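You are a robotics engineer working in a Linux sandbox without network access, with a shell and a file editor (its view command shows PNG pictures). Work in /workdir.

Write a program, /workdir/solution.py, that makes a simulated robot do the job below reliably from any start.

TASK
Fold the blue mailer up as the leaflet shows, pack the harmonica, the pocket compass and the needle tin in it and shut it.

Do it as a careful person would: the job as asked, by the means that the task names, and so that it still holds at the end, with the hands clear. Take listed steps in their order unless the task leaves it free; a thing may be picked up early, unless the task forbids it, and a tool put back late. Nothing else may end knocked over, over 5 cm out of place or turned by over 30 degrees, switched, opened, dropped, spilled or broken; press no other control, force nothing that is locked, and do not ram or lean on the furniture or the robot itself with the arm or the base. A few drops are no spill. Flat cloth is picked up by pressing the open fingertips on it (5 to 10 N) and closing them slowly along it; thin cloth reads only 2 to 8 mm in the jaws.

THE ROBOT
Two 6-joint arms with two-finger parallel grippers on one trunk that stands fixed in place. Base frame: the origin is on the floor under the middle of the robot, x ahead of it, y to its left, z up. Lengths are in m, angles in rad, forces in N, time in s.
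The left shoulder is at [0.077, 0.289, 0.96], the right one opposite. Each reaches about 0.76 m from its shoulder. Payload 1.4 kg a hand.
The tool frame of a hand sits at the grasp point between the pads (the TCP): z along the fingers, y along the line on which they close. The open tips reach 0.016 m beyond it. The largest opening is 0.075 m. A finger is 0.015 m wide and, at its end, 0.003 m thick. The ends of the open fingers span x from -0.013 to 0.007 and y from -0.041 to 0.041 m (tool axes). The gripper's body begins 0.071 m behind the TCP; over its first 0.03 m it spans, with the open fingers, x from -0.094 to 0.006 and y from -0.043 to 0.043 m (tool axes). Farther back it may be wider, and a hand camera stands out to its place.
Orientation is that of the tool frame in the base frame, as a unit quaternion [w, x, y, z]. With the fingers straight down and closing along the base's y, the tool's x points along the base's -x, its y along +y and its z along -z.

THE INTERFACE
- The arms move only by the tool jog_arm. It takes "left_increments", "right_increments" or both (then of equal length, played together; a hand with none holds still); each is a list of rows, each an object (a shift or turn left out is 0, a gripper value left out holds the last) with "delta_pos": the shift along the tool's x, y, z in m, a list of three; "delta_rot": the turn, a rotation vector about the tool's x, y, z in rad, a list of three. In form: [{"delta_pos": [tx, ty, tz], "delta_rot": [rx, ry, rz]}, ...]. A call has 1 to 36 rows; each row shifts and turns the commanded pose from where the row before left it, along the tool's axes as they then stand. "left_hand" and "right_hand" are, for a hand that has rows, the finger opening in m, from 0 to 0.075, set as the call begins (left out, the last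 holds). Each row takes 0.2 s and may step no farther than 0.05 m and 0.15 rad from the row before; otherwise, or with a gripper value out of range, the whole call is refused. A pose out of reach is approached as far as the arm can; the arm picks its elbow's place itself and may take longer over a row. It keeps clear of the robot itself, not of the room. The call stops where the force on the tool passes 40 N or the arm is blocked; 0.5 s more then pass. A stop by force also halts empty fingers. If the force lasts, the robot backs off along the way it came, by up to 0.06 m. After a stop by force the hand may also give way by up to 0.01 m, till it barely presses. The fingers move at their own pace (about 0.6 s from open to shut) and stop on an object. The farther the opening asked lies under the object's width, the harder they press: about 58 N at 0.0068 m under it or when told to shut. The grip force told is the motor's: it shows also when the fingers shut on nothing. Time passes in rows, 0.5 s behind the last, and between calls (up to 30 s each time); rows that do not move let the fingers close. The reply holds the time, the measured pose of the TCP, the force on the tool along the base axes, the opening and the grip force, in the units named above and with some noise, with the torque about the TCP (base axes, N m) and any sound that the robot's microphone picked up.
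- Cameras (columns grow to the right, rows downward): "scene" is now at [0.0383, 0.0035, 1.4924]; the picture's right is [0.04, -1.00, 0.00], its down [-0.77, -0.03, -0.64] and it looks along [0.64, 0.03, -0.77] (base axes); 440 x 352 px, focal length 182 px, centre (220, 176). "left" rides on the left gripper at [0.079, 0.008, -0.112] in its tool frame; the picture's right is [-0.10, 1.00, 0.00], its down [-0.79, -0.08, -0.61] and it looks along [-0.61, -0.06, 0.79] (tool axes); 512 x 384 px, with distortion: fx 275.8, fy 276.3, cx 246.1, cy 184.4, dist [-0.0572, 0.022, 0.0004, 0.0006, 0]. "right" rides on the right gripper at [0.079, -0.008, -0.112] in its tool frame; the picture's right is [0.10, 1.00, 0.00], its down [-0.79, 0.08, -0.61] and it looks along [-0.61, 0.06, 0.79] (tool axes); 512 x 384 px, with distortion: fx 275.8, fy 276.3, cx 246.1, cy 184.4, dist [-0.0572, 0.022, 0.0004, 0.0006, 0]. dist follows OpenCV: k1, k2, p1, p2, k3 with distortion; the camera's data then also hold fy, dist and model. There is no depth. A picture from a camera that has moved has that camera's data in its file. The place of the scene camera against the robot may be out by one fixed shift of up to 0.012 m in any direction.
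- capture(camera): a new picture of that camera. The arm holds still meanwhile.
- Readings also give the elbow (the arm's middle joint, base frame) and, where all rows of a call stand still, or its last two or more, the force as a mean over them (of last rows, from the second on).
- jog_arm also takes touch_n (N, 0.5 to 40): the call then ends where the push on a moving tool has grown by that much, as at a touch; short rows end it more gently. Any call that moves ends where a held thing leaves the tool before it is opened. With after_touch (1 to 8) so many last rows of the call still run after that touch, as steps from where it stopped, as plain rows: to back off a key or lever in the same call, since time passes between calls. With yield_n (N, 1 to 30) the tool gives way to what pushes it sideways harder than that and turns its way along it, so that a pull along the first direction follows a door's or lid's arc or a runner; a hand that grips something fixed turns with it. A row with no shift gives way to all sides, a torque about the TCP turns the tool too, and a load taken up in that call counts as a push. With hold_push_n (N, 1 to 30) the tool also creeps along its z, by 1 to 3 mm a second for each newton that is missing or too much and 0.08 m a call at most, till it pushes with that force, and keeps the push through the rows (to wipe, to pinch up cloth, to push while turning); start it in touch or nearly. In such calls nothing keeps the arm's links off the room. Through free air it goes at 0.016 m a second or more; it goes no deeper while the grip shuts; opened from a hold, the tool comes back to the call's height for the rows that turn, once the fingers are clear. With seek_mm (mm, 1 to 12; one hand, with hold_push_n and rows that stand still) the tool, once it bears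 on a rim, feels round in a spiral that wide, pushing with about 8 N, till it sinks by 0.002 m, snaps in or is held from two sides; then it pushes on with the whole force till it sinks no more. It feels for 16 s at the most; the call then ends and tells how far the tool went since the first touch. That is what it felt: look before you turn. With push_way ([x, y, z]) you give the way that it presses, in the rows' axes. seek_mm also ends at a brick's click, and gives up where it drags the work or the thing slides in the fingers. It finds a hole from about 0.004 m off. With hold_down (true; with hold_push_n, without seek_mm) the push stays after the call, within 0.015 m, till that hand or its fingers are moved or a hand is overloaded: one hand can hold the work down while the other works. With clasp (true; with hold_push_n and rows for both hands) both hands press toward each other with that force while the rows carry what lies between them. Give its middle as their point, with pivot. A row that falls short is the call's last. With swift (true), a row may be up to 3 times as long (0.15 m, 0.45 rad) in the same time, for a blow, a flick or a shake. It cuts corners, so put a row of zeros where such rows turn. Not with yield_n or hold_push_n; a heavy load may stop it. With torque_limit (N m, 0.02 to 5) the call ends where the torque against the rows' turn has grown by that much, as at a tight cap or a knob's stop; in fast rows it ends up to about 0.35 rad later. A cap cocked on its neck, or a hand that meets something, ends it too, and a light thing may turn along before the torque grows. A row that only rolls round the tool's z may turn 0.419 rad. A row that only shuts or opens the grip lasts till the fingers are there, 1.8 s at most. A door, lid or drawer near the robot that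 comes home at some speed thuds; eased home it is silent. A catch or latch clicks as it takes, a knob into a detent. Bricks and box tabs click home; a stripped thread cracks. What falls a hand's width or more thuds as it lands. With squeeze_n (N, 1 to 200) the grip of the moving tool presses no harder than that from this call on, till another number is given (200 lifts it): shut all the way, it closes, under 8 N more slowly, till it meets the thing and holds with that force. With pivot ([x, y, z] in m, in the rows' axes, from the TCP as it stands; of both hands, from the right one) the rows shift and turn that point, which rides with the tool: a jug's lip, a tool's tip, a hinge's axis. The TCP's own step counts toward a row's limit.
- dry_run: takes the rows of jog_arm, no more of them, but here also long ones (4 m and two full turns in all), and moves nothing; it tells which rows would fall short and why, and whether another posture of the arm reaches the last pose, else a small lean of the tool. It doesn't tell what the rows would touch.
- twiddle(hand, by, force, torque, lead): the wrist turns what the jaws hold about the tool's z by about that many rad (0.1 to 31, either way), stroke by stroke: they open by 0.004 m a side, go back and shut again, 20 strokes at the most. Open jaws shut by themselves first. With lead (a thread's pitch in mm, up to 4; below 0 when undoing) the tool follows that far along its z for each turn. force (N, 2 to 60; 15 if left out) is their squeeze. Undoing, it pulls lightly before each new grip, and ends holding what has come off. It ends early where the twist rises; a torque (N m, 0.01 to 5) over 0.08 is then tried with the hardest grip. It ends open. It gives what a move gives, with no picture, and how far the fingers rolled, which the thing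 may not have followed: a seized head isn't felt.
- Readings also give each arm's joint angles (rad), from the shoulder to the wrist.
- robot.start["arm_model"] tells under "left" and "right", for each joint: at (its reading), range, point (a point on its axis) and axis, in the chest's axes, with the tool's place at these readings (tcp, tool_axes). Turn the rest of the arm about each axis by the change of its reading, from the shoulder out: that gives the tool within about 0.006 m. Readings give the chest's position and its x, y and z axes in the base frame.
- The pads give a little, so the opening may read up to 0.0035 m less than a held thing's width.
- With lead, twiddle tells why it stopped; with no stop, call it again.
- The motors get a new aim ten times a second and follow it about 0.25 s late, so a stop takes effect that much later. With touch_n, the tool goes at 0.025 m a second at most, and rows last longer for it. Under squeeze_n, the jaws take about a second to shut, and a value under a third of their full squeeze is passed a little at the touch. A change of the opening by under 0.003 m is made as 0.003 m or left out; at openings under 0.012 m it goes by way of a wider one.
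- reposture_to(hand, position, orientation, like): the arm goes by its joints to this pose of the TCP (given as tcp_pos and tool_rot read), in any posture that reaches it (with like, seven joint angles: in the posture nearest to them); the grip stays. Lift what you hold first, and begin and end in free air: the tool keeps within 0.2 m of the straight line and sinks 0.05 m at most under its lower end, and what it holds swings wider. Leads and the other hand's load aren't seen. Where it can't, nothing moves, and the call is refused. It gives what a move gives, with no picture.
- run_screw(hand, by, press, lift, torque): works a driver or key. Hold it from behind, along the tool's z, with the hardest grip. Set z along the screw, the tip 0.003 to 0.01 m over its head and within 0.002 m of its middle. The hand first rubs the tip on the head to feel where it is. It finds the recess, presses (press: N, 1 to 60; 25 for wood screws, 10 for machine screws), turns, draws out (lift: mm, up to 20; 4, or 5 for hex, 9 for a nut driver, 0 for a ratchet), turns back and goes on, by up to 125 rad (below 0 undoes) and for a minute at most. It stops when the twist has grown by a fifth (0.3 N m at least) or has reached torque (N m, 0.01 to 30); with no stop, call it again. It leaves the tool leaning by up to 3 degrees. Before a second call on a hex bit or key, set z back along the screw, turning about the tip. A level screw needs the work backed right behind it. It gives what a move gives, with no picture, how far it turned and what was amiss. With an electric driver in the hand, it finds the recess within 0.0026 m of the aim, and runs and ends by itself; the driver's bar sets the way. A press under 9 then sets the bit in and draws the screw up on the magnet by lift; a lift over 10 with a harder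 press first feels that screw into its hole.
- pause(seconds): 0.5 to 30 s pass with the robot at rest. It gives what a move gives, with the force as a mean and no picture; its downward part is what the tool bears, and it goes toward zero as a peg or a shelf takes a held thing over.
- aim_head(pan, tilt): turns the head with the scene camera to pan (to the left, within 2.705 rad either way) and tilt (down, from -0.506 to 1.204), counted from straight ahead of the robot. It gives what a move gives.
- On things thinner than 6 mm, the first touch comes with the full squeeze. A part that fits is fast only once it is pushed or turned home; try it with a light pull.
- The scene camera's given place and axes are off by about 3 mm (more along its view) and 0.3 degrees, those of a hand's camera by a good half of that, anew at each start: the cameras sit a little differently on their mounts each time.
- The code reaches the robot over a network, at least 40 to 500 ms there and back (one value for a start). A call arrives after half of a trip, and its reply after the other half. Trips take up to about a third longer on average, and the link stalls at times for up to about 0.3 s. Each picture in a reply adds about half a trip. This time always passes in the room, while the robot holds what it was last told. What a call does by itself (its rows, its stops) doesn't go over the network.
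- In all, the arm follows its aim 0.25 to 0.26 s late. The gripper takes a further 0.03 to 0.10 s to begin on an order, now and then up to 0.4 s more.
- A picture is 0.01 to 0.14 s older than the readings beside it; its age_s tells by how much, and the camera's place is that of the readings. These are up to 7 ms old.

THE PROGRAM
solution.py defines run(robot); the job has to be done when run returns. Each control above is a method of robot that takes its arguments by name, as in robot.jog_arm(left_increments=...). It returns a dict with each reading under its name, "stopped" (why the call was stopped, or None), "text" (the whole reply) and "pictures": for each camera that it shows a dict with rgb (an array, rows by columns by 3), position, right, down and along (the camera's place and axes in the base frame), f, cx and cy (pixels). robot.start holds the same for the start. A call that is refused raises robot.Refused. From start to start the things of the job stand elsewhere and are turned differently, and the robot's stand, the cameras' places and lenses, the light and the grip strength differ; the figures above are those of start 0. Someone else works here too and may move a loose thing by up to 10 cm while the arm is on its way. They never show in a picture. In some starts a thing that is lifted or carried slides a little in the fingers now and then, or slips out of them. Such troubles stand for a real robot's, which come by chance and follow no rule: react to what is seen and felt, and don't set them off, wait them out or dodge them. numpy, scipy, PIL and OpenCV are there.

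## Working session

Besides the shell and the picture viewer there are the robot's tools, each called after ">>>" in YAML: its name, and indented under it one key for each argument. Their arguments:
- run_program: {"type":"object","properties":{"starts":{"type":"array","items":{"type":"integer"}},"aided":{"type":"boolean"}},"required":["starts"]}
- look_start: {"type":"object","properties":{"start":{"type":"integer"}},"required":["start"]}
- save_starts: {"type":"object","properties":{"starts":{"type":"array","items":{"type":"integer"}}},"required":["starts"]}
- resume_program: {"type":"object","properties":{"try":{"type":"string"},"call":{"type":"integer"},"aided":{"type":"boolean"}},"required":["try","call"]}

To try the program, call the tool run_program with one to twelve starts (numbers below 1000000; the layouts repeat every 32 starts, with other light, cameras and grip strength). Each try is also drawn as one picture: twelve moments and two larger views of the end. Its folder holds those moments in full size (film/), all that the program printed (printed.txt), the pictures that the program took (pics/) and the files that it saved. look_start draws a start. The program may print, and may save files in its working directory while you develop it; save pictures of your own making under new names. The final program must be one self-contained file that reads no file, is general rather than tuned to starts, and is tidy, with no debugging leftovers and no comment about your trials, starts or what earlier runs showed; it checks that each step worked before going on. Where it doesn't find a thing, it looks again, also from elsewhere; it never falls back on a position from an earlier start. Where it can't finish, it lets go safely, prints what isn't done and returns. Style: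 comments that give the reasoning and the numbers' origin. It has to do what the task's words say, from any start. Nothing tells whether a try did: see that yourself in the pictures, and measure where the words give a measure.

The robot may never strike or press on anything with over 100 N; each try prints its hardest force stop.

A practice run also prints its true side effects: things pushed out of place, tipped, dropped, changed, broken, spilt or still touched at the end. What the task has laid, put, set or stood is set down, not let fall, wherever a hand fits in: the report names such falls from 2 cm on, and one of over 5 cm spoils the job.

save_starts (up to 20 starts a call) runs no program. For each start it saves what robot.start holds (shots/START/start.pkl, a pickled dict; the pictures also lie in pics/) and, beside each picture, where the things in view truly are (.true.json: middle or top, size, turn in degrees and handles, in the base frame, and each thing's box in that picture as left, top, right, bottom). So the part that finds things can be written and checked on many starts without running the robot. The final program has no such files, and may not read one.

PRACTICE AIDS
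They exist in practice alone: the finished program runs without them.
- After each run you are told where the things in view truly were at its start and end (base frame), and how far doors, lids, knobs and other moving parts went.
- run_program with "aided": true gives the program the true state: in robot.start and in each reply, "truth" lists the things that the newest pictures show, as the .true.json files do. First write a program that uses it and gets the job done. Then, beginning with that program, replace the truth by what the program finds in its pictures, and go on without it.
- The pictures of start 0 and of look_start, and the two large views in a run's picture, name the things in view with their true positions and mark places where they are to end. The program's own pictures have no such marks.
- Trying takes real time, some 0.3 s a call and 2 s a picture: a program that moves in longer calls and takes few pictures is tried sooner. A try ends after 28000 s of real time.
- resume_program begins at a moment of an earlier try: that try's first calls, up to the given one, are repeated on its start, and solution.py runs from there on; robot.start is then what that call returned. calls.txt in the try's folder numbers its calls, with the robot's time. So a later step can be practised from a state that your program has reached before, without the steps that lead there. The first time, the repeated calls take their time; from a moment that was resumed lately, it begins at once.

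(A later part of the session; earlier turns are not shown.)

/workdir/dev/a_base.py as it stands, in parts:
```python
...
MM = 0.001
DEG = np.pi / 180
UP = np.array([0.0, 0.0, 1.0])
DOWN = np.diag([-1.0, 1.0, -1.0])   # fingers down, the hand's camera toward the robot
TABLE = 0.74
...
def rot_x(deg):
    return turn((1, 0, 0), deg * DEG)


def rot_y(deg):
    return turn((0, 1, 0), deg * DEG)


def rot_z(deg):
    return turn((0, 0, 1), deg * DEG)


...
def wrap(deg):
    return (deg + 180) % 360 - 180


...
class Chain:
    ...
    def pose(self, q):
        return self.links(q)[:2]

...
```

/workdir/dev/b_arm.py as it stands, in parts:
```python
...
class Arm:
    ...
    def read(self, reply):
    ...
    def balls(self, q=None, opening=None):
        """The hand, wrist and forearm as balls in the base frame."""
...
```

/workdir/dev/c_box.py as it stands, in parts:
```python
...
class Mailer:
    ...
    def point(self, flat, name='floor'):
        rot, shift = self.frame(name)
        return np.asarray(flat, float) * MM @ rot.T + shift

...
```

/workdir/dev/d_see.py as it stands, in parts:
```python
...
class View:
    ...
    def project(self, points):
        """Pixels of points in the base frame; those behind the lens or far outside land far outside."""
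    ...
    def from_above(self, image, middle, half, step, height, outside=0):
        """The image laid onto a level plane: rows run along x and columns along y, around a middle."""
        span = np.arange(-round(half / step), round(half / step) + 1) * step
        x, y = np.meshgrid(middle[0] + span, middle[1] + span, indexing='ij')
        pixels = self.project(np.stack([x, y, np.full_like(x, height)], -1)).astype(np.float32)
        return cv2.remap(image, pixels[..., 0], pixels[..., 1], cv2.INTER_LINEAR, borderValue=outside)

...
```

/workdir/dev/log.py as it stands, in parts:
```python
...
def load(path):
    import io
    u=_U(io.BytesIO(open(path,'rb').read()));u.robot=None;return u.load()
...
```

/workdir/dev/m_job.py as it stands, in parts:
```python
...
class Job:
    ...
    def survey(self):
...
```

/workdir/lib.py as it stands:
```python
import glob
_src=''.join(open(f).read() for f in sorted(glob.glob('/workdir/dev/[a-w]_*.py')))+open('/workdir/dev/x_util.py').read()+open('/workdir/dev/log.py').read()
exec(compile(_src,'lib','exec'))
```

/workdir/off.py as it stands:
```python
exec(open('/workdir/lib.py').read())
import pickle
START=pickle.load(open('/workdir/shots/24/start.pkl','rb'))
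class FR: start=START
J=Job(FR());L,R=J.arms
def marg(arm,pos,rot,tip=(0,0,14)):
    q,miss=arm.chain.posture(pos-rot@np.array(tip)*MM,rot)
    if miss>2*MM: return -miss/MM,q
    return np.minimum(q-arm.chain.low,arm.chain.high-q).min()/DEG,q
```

View /workdir/v/a.png

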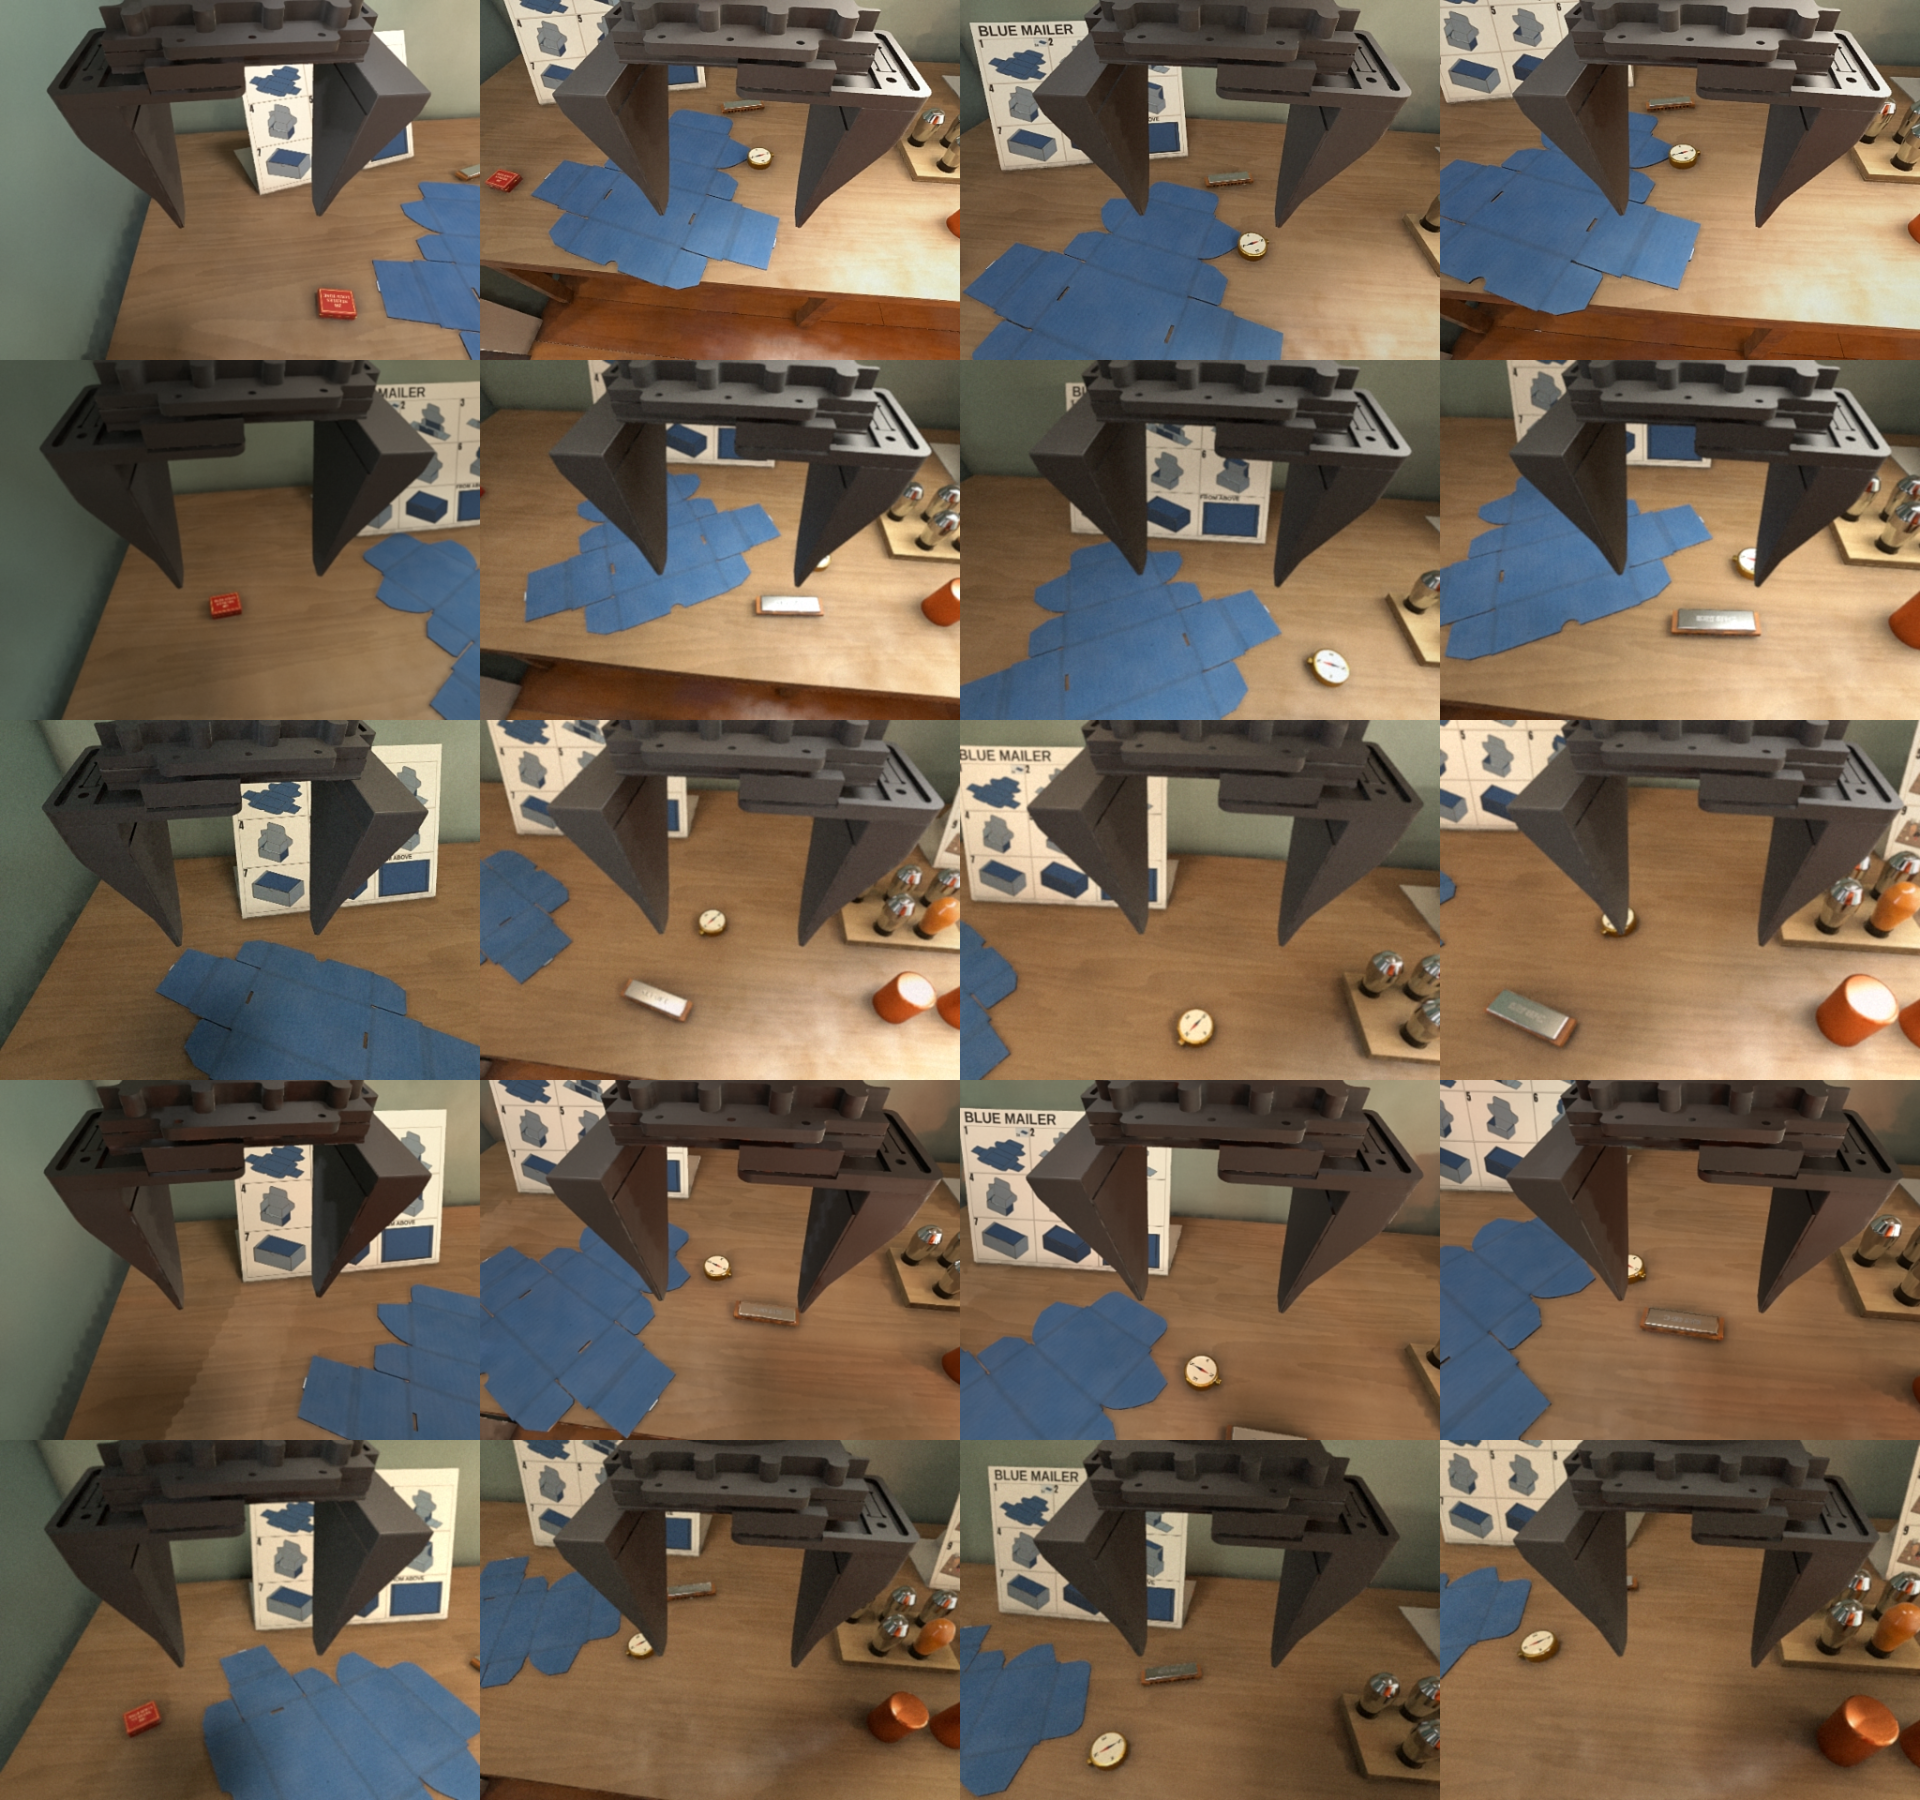

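```bash
cd /workdir && cat > reach.py <<'EOF'
exec(open('off.py').read())
import json
print(np.round(R.chain.low/DEG),np.round(R.chain.high/DEG))
for s in range(32):
    T={}
    for f in glob.glob('shots/%d/pics/*.true.json'%s):
        d=json.load(open(f))
        for t in (d if isinstance(d,list) else d.get('things',d)): T[t['name']]=t
    out=[]
    for n in('harmonica','pocket compass','needle tin'):
        if n not in T: out.append(n+' ?');continue
        t=T[n];p=np.array(t['centre']);arm=L if p[1]>0 else R;a=p[:2]-arm.chain.point[0,:2]
        rel=(t['yaw']-np.arctan2(a[1],a[0])/DEG+90)%180-90
        best=None
        for yaw in ([t['yaw']+180*k for k in(0,1)] if n!='pocket compass' else np.arange(-60,61,10)):
            for pitch in (0,10,20,30,40,50,-10,-20):
                for lean in (0,10,-10,20,-20):
                    c=abs(pitch-15)/10+abs(lean)/3
                    if best and c>=best[0]: continue
                    rot=rot_z(yaw)@rot_x(lean)@rot_y(-pitch)@DOWN
                    if marg(arm,p,rot)[0]>3 and marg(arm,p+0.06*UP,rot)[0]>3: best=(c,round(wrap(yaw)),pitch,lean)
        out.append('%s %.2f %.2f r%.2f rel%3.0f %s'%(n[0],p[0],p[1],np.linalg.norm(a),rel,best[1:] if best else None))
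    print(s,' | '.join(out))
EOF
python3 reach.py
```

```text
[-148.  -88.    2.  -88.    2. -118.] [173. 118. 175.  88. 178. 118.]
0 h 0.46 -0.28 r0.40 rel-61 (-58, 10, 0) | p 0.55 -0.22 r0.50 rel  3 (-60, 10, 0) | n 0.44 0.24 r0.39 rel -5 (-14, 10, 0)
1 h 0.30 -0.17 r0.27 rel -8 (22, 10, 0) | p 0.42 -0.27 r0.36 rel 21 (-60, 10, 0) | n 0.31 0.45 r0.29 rel-66 (146, 10, 0)
2 h 0.58 -0.19 r0.54 rel-86 (-74, 10, 10) | p 0.45 -0.14 r0.42 rel 18 (-60, 10, 0) | n 0.53 0.42 r0.49 rel-79 (115, 10, 0)
3 h 0.50 -0.22 r0.45 rel-41 (-31, 10, 0) | p 0.36 -0.31 r0.30 rel 64 (-60, 10, 0) | n 0.38 0.45 r0.35 rel-51 (-26, 10, 0)
4 h 0.41 -0.31 r0.36 rel-51 (-53, 10, 0) | p 0.56 -0.34 r0.50 rel-67 (-60, 10, 0) | n 0.27 0.28 r0.21 rel 25 (21, 10, 0)
5 h 0.42 -0.25 r0.36 rel 55 (62, 10, 0) | p 0.56 -0.21 r0.50 rel 57 (-60, 10, 0) | n 0.38 0.35 r0.32 rel  6 (15, 10, 0)
6 h 0.37 -0.20 r0.33 rel  1 (18, 10, 0) | p 0.56 -0.35 r0.50 rel-58 (-60, 10, 0) | n 0.40 0.15 r0.37 rel 61 (38, 10, 0)
7 h 0.43 -0.33 r0.37 rel-55 (-59, 10, 0) | p 0.55 -0.24 r0.49 rel-15 (-60, 10, 0) | n 0.52 0.15 r0.49 rel 64 (46, 10, 0)
8 h 0.43 -0.23 r0.37 rel-11 (0, 10, 0) | p 0.37 -0.34 r0.31 rel-40 (-60, 10, 0) | n 0.30 0.32 r0.25 rel 23 (27, 10, 0)
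9 h 0.46 -0.25 r0.40 rel 71 (-102, 10, 0) | p 0.45 -0.14 r0.42 rel-42 (-60, 10, 0) | n 0.36 0.36 r0.30 rel 14 (26, 10, 0)
10 h 0.27 -0.14 r0.26 rel 79 (-65, 10, 0) | p 0.43 -0.20 r0.39 rel 75 (-60, 10, 0) | n 0.49 0.34 r0.43 rel  1 (6, 10, 0)
11 h 0.36 -0.35 r0.31 rel -3 (-13, 10, 0) | p 0.51 -0.28 r0.45 rel 76 (-60, 10, 0) | n 0.49 0.30 r0.43 rel 23 (22, 10, 0)
12 h 0.50 -0.30 r0.44 rel-65 (115, 10, 0) | p 0.40 -0.32 r0.34 rel-59 (-60, 10, 0) | n 0.42 0.39 r0.37 rel 63 (76, 10, 0)
13 h 0.42 -0.32 r0.36 rel -6 (-10, 10, 0) | p 0.46 -0.17 r0.42 rel 50 (-60, 10, 0) | n 0.53 0.52 r0.52 rel-72 (133, 10, 0)
14 h 0.48 -0.24 r0.42 rel 16 (24, 10, 0) | p 0.61 -0.13 r0.58 rel-75 (-40, 30, 0) | n 0.48 0.37 r0.42 rel-19 (-9, 10, 0)
15 h 0.50 -0.36 r0.45 rel-57 (-64, 10, 0) | p 0.40 -0.37 r0.34 rel -7 (-60, 10, 0) | n 0.59 0.13 r0.56 rel-13 (-31, 20, 0)
16 h 0.33 -0.19 r0.29 rel 54 (76, 10, 0) | p 0.46 -0.25 r0.41 rel 47 (-60, 10, 0) | n 0.35 0.46 r0.33 rel 79 (107, 10, 0)
17 h 0.52 -0.41 r0.47 rel 51 (38, 10, 0) | p 0.56 -0.17 r0.52 rel-15 (-60, 10, 0) | n 0.43 0.26 r0.37 rel-19 (-25, 10, 0)
18 h 0.43 -0.29 r0.37 rel 60 (62, 10, 0) | p 0.64 -0.36 r0.59 rel 59 (-50, 30, 0) | n 0.45 0.35 r0.39 rel 42 (49, 10, 0)
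19 h 0.31 -0.19 r0.27 rel 58 (82, 10, 0) | p 0.37 -0.35 r0.32 rel-31 (-60, 10, 0) | n 0.31 0.38 r0.27 rel-58 (-40, 10, 0)
20 h 0.34 -0.14 r0.32 rel 61 (91, 10, 0) | p 0.55 -0.28 r0.49 rel 62 (-60, 10, 0) | n 0.44 0.43 r0.40 rel-88 (111, 10, 0)
21 h 0.41 -0.34 r0.36 rel-86 (87, 10, 0) | p 0.49 -0.26 r0.44 rel-31 (-60, 10, 0) | n 0.32 0.22 r0.27 rel-49 (-66, 10, 0)
22 h 0.51 -0.23 r0.45 rel-36 (-27, 10, 0) | p 0.63 -0.24 r0.57 rel 36 (-10, 20, 0) | n 0.39 0.35 r0.33 rel 59 (67, 10, 0)
23 h 0.39 -0.39 r0.34 rel-71 (-86, 10, 0) | p 0.48 -0.43 r0.45 rel  2 (-60, 10, 0) | n 0.58 0.29 r0.52 rel-83 (-84, 10, 0)
24 h 0.41 -0.27 r0.35 rel  9 (14, 10, 0) | p 0.43 -0.37 r0.38 rel-63 (-60, 10, 0) | n 0.59 0.41 r0.54 rel -7 (5, 20, 0)
25 h 0.74 -0.29 r0.68 rel-76 None | p 0.58 -0.33 r0.52 rel 29 (-60, 10, 0) | n 0.48 0.15 r0.45 rel-82 (78, 10, 0)
26 h 0.42 -0.31 r0.36 rel-54 (-56, 10, 0) | p 0.51 -0.23 r0.46 rel 45 (-60, 10, 0) | n 0.25 0.20 r0.21 rel-14 (-41, 10, 0)
27 h 0.44 -0.22 r0.39 rel -8 (4, 10, 0) | p 0.56 -0.28 r0.50 rel 26 (-60, 10, 0) | n 0.38 0.27 r0.32 rel 89 (84, 10, 0)
28 h 0.35 -0.33 r0.30 rel 56 (51, 10, 0) | p 0.52 -0.29 r0.46 rel 41 (-60, 10, 0) | n 0.36 0.24 r0.30 rel-34 (-45, 10, 0)
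29 h 0.40 -0.12 r0.39 rel-57 (-30, 10, 0) | p 0.38 -0.28 r0.32 rel-65 (-60, 10, 0) | n 0.46 0.32 r0.40 rel-66 (-63, 10, 0)
30 h 0.52 -0.27 r0.46 rel-83 (100, 10, 0) | p 0.36 -0.40 r0.32 rel 59 (-60, 10, 0) | n 0.60 0.27 r0.54 rel-59 (-62, 20, 0)
31 h 0.25 -0.19 r0.22 rel 29 (60, 10, 0) | p 0.41 -0.27 r0.35 rel-40 (-60, 10, 0) | n 0.35 0.33 r0.29 rel 18 (23, 10, 0)
```

```bash
cd /workdir && cp -r dev old/dev4 && cat > it1.py <<'EOF'
exec(open('lib.py').read())
def hidden(view,balls):
    mask=np.zeros(view.size[::-1],np.uint8)
    depth=(balls[:,:3]-view.pos)@view.rot[:,2]
    for px,d,r in zip(view.project(balls[:,:3]),depth,balls[:,3]):
        if d>r+0.01 and np.abs(px).max()<2000: cv2.circle(mask,tuple(np.round(px).astype(int).tolist()),int(view.focal[0]*(r+0.004)/d),1,-1)
    return mask>0
if __name__=='__main__':
  ims=[]
  for s in (25,21):
    D=load('runs/058_start%s/survey.pk'%s)
    for v in [D['more'][1],D['more'][4]]:
        m=hidden(v,v.camera.arm.balls(v.q,0.075))
        im=v.rgb.copy();im[m]=im[m]*0.6+np.array([0,90,0])
        ims.append(im[::-1,::-1])
  W=np.hstack(ims)
  cv2.imwrite('v/a.png',W[:,:,::-1])
EOF
python3 it1.py
```

```text
(no output)
```

View /workdir/v/a.png

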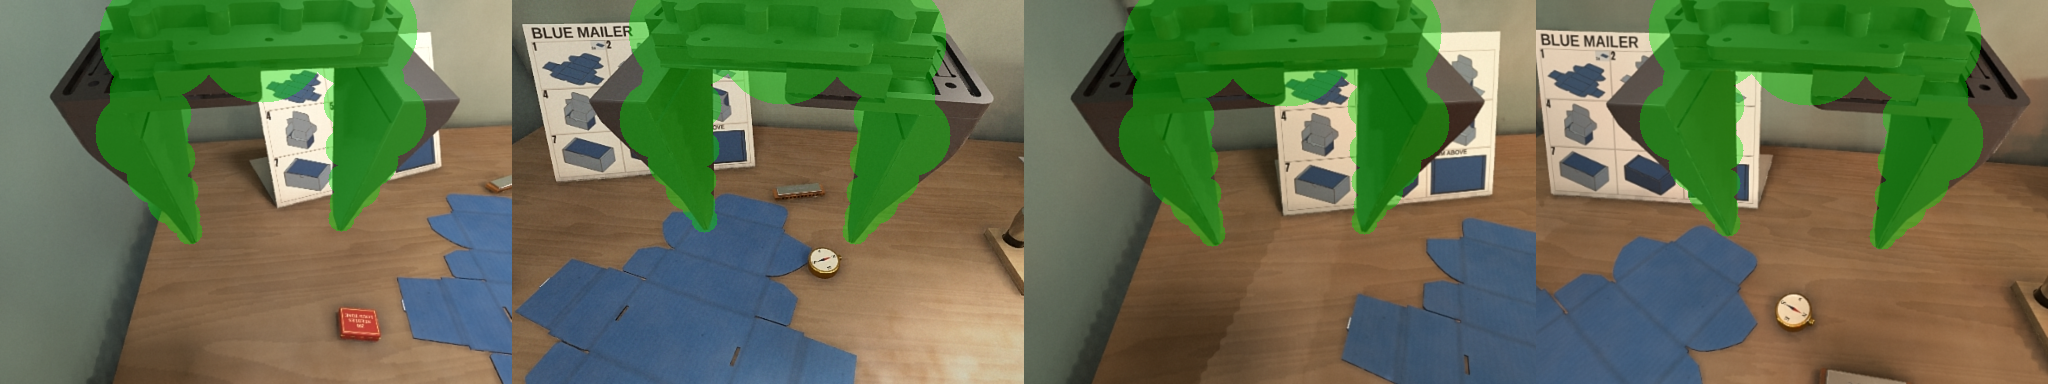

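```bash
cd /workdir && cat > it1.py <<'EOF'
exec(open('lib.py').read())
def hand_hulls(opening):
    half=opening/MM/2
    finger=np.array([(8,-1,18),(8,5,18),(-8,-1,18),(-8,5,18),(8,24,-36),(8,38,-56),(8,38,-72),(8,-1,-72),(-94,-1,-52),(-94,36,-52),(-94,36,-72),(-50,12,-24)],float)
    hulls=[(finger+(0,half,0))*(1,y,1) for y in(-1,1)]
    hulls.append(np.array([(x,y,z) for x in(8,-94) for y in(-50,50) for z in(-56,-130)],float))
    return [h*MM for h in hulls]
def hidden(view,arm,q,opening):
    mask=np.zeros(view.size[::-1],np.uint8);pos,rot=arm.pose(q)
    for h in hand_hulls(opening):
        cv2.fillConvexPoly(mask,cv2.convexHull(np.clip(view.project(h@rot.T+pos),-3e3,3e3).astype(np.int32)),1)
    return mask>0
if __name__=='__main__':
  ims=[]
  for s in (25,21):
    D=load('runs/058_start%s/survey.pk'%s)
    for v in [D['more'][1],D['more'][4]]:
        m=hidden(v,v.camera.arm,v.q,0.075)
        im=v.rgb.copy();im[m]=im[m]*0.6+np.array([0,90,0])
        ims.append(im[::-1,::-1])
  W=np.hstack(ims)
  rows=[]
  for s in (13,25,23,16,21,2):
    D=load('runs/058_start%s/survey.pk'%s)
    S=[]
    for v in D['views'][1:]+D['more'][:6]:
        im=v.rgb.astype(np.float32);im[hidden(v,v.camera.arm,v.q,0.075)]=np.nan
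        S.append(v.from_above(im,(0.5,0),0.8,0.0025,TABLE+0.016,(np.nan,)*3)[180:480])
    rows.append(np.nan_to_num(np.nanmedian(S,0))[::-1,::-1].astype(np.uint8))
  M=np.vstack([np.hstack(rows[:3]),np.hstack(rows[3:])])
  W=np.vstack([W[:,:M.shape[1]],M])
  cv2.imwrite('v/a.png',W[:,:,::-1])
EOF
python3 it1.py 2>&1 | grep -v -i warn
```

```text
  rows.append(np.nan_to_num(np.nanmedian(S,0))[::-1,::-1].astype(np.uint8))
```

View /workdir/v/a.png

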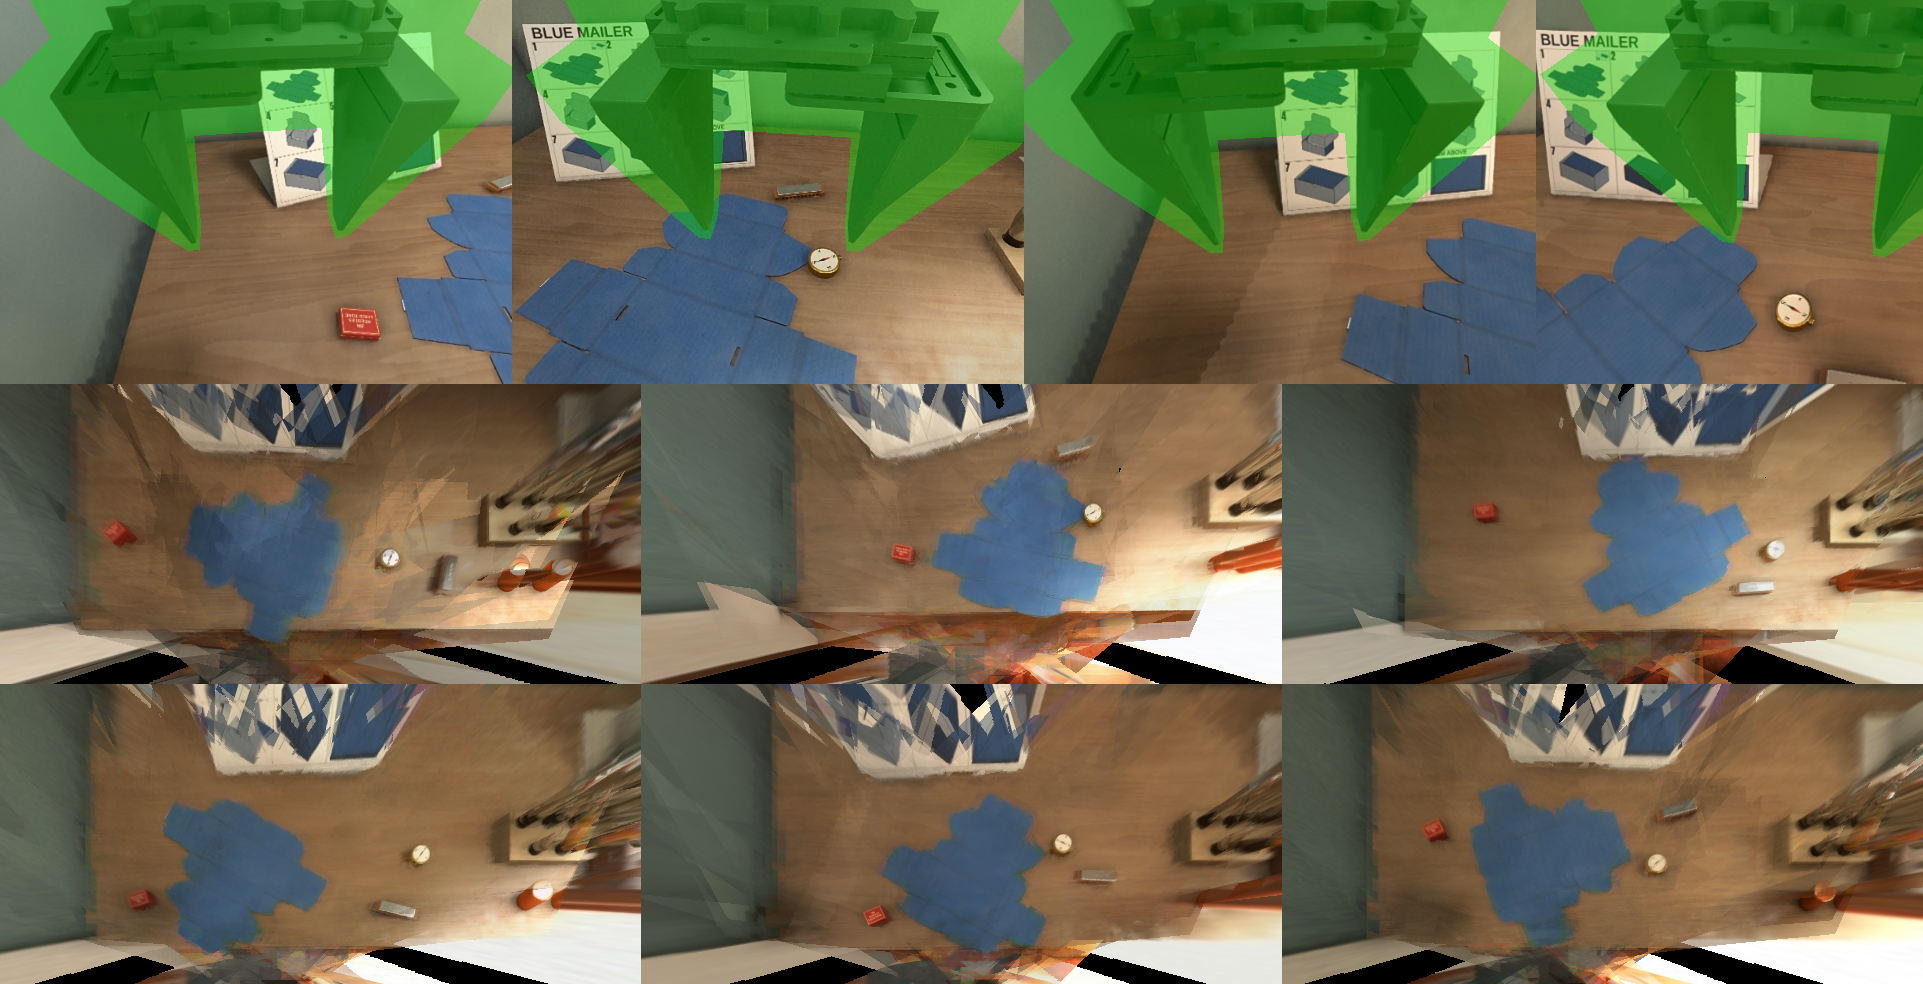

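```bash
cd /workdir && cat > it1.py <<'EOF'
exec(open('lib.py').read())
import warnings;warnings.simplefilter('ignore')
def hand_hulls(opening):
    half=opening/MM/2
    finger=np.array([(8,-1,17),(8,4,17),(-6,-1,17),(-6,4,17),(7,18,-36),(6,27,-54),(6,27,-66),(8,-1,-66),(-94,-1,-52),(-94,27,-52),(-50,12,-24)],float)
    hulls=[(finger+(0,half,0))*(1,y,1) for y in(-1,1)]
    hulls.append(np.array([(x,y,z) for x in(4,-50) for y in(-46,46) for z in(-66,-130)],float))
    return [h*MM for h in hulls]
def hidden(view,arm,q,opening):
    mask=np.zeros(view.size[::-1],np.uint8);pos,rot=arm.pose(q)
    for h in hand_hulls(opening):
        cv2.fillConvexPoly(mask,cv2.convexHull(np.clip(view.project(h@rot.T+pos),-3e3,3e3).astype(np.int32)),1)
    return mask>0
def tints(v):
    l=np.log(cv2.GaussianBlur(v.rgb.astype(np.float32),(0,0),0.7)+8)
    return np.dstack([l[...,0]-l[...,1],l[...,1]-l[...,2],l[...,1]])
if __name__=='__main__':
  ims=[]
  for s in (25,21):
    D=load('runs/058_start%s/survey.pk'%s)
    for v in [D['more'][1],D['more'][4]]:
        m=hidden(v,v.camera.arm,v.q,0.075)
        im=v.rgb.copy();im[m]=im[m]*0.6+np.array([0,90,0])
        ims.append(im[::-1,::-1])
  W=np.hstack(ims)
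  rows=[]
  for s in (13,25,23,16,21,2):
    D=load('runs/058_start%s/survey.pk'%s)
    S=[]
    for v in D['views'][1:]+D['more'][:6]:
        im=tints(v);im[hidden(v,v.camera.arm,v.q,0.075)]=np.nan
        t=v.from_above(im,(0.5,0),0.8,0.0025,TABLE+0.016,(np.nan,)*3)[180:480]
        w=(t[...,0]+t[...,1]>0.3);w[:80]=0;w[220:]=0
        med=np.median(t[w],0);S.append(t-med)
        if s==21: print(med*100)
    m=np.nanmedian(S,0)
    rows.append(np.hstack([np.clip(np.nan_to_num(m[::-1,::-1,k])*300+128,0,255) for k in (0,1)]+[np.clip(np.nan_to_num(m[::-1,::-1,2])*150+128,0,255)]))
  M=np.vstack(rows)[...,None].repeat(3,2)
  W=np.vstack([W[:,:M.shape[1]],M])
  cv2.imwrite('v/a.png',W[:,:,::-1])
EOF
python3 it1.py 2>&1 | head -30
```

```text
[ WARN:0@7.075] global loadsave.cpp:1063 imwrite_ Unsupported depth image for selected encoder is fallbacked to CV_8U.
[ 28.2  38.1 462.9]
[ 28.   38.6 471. ]
[ 29.2  39.5 470.6]
[ 28.9  37.7 473. ]
[ 27.2  35.9 460.3]
[ 28.7  37.4 455.1]
[ 28.7  38.7 472.1]
[ 29.6  40.2 467.6]
[ 28.9  35.5 465.2]
[ 28.2  35.  465.6]
[ 27.4  34.9 452.9]
[ 26.4  31.2 453.9]
[ 27.9  33.6 466.4]
[ 23.7  27.4 463. ]
[ 26.7  32.7 455.8]
[ 26.8  33.8 449.7]
[ 27.4  34.9 459.9]
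[ 28.   36.9 455.4]
[ 28.8  37.5 461.5]
[ 27.9  37.3 455. ]
[ 28.8  35.9 467. ]
[ 29.   36.4 467.2]
[ 29.   36.5 465.8]
```

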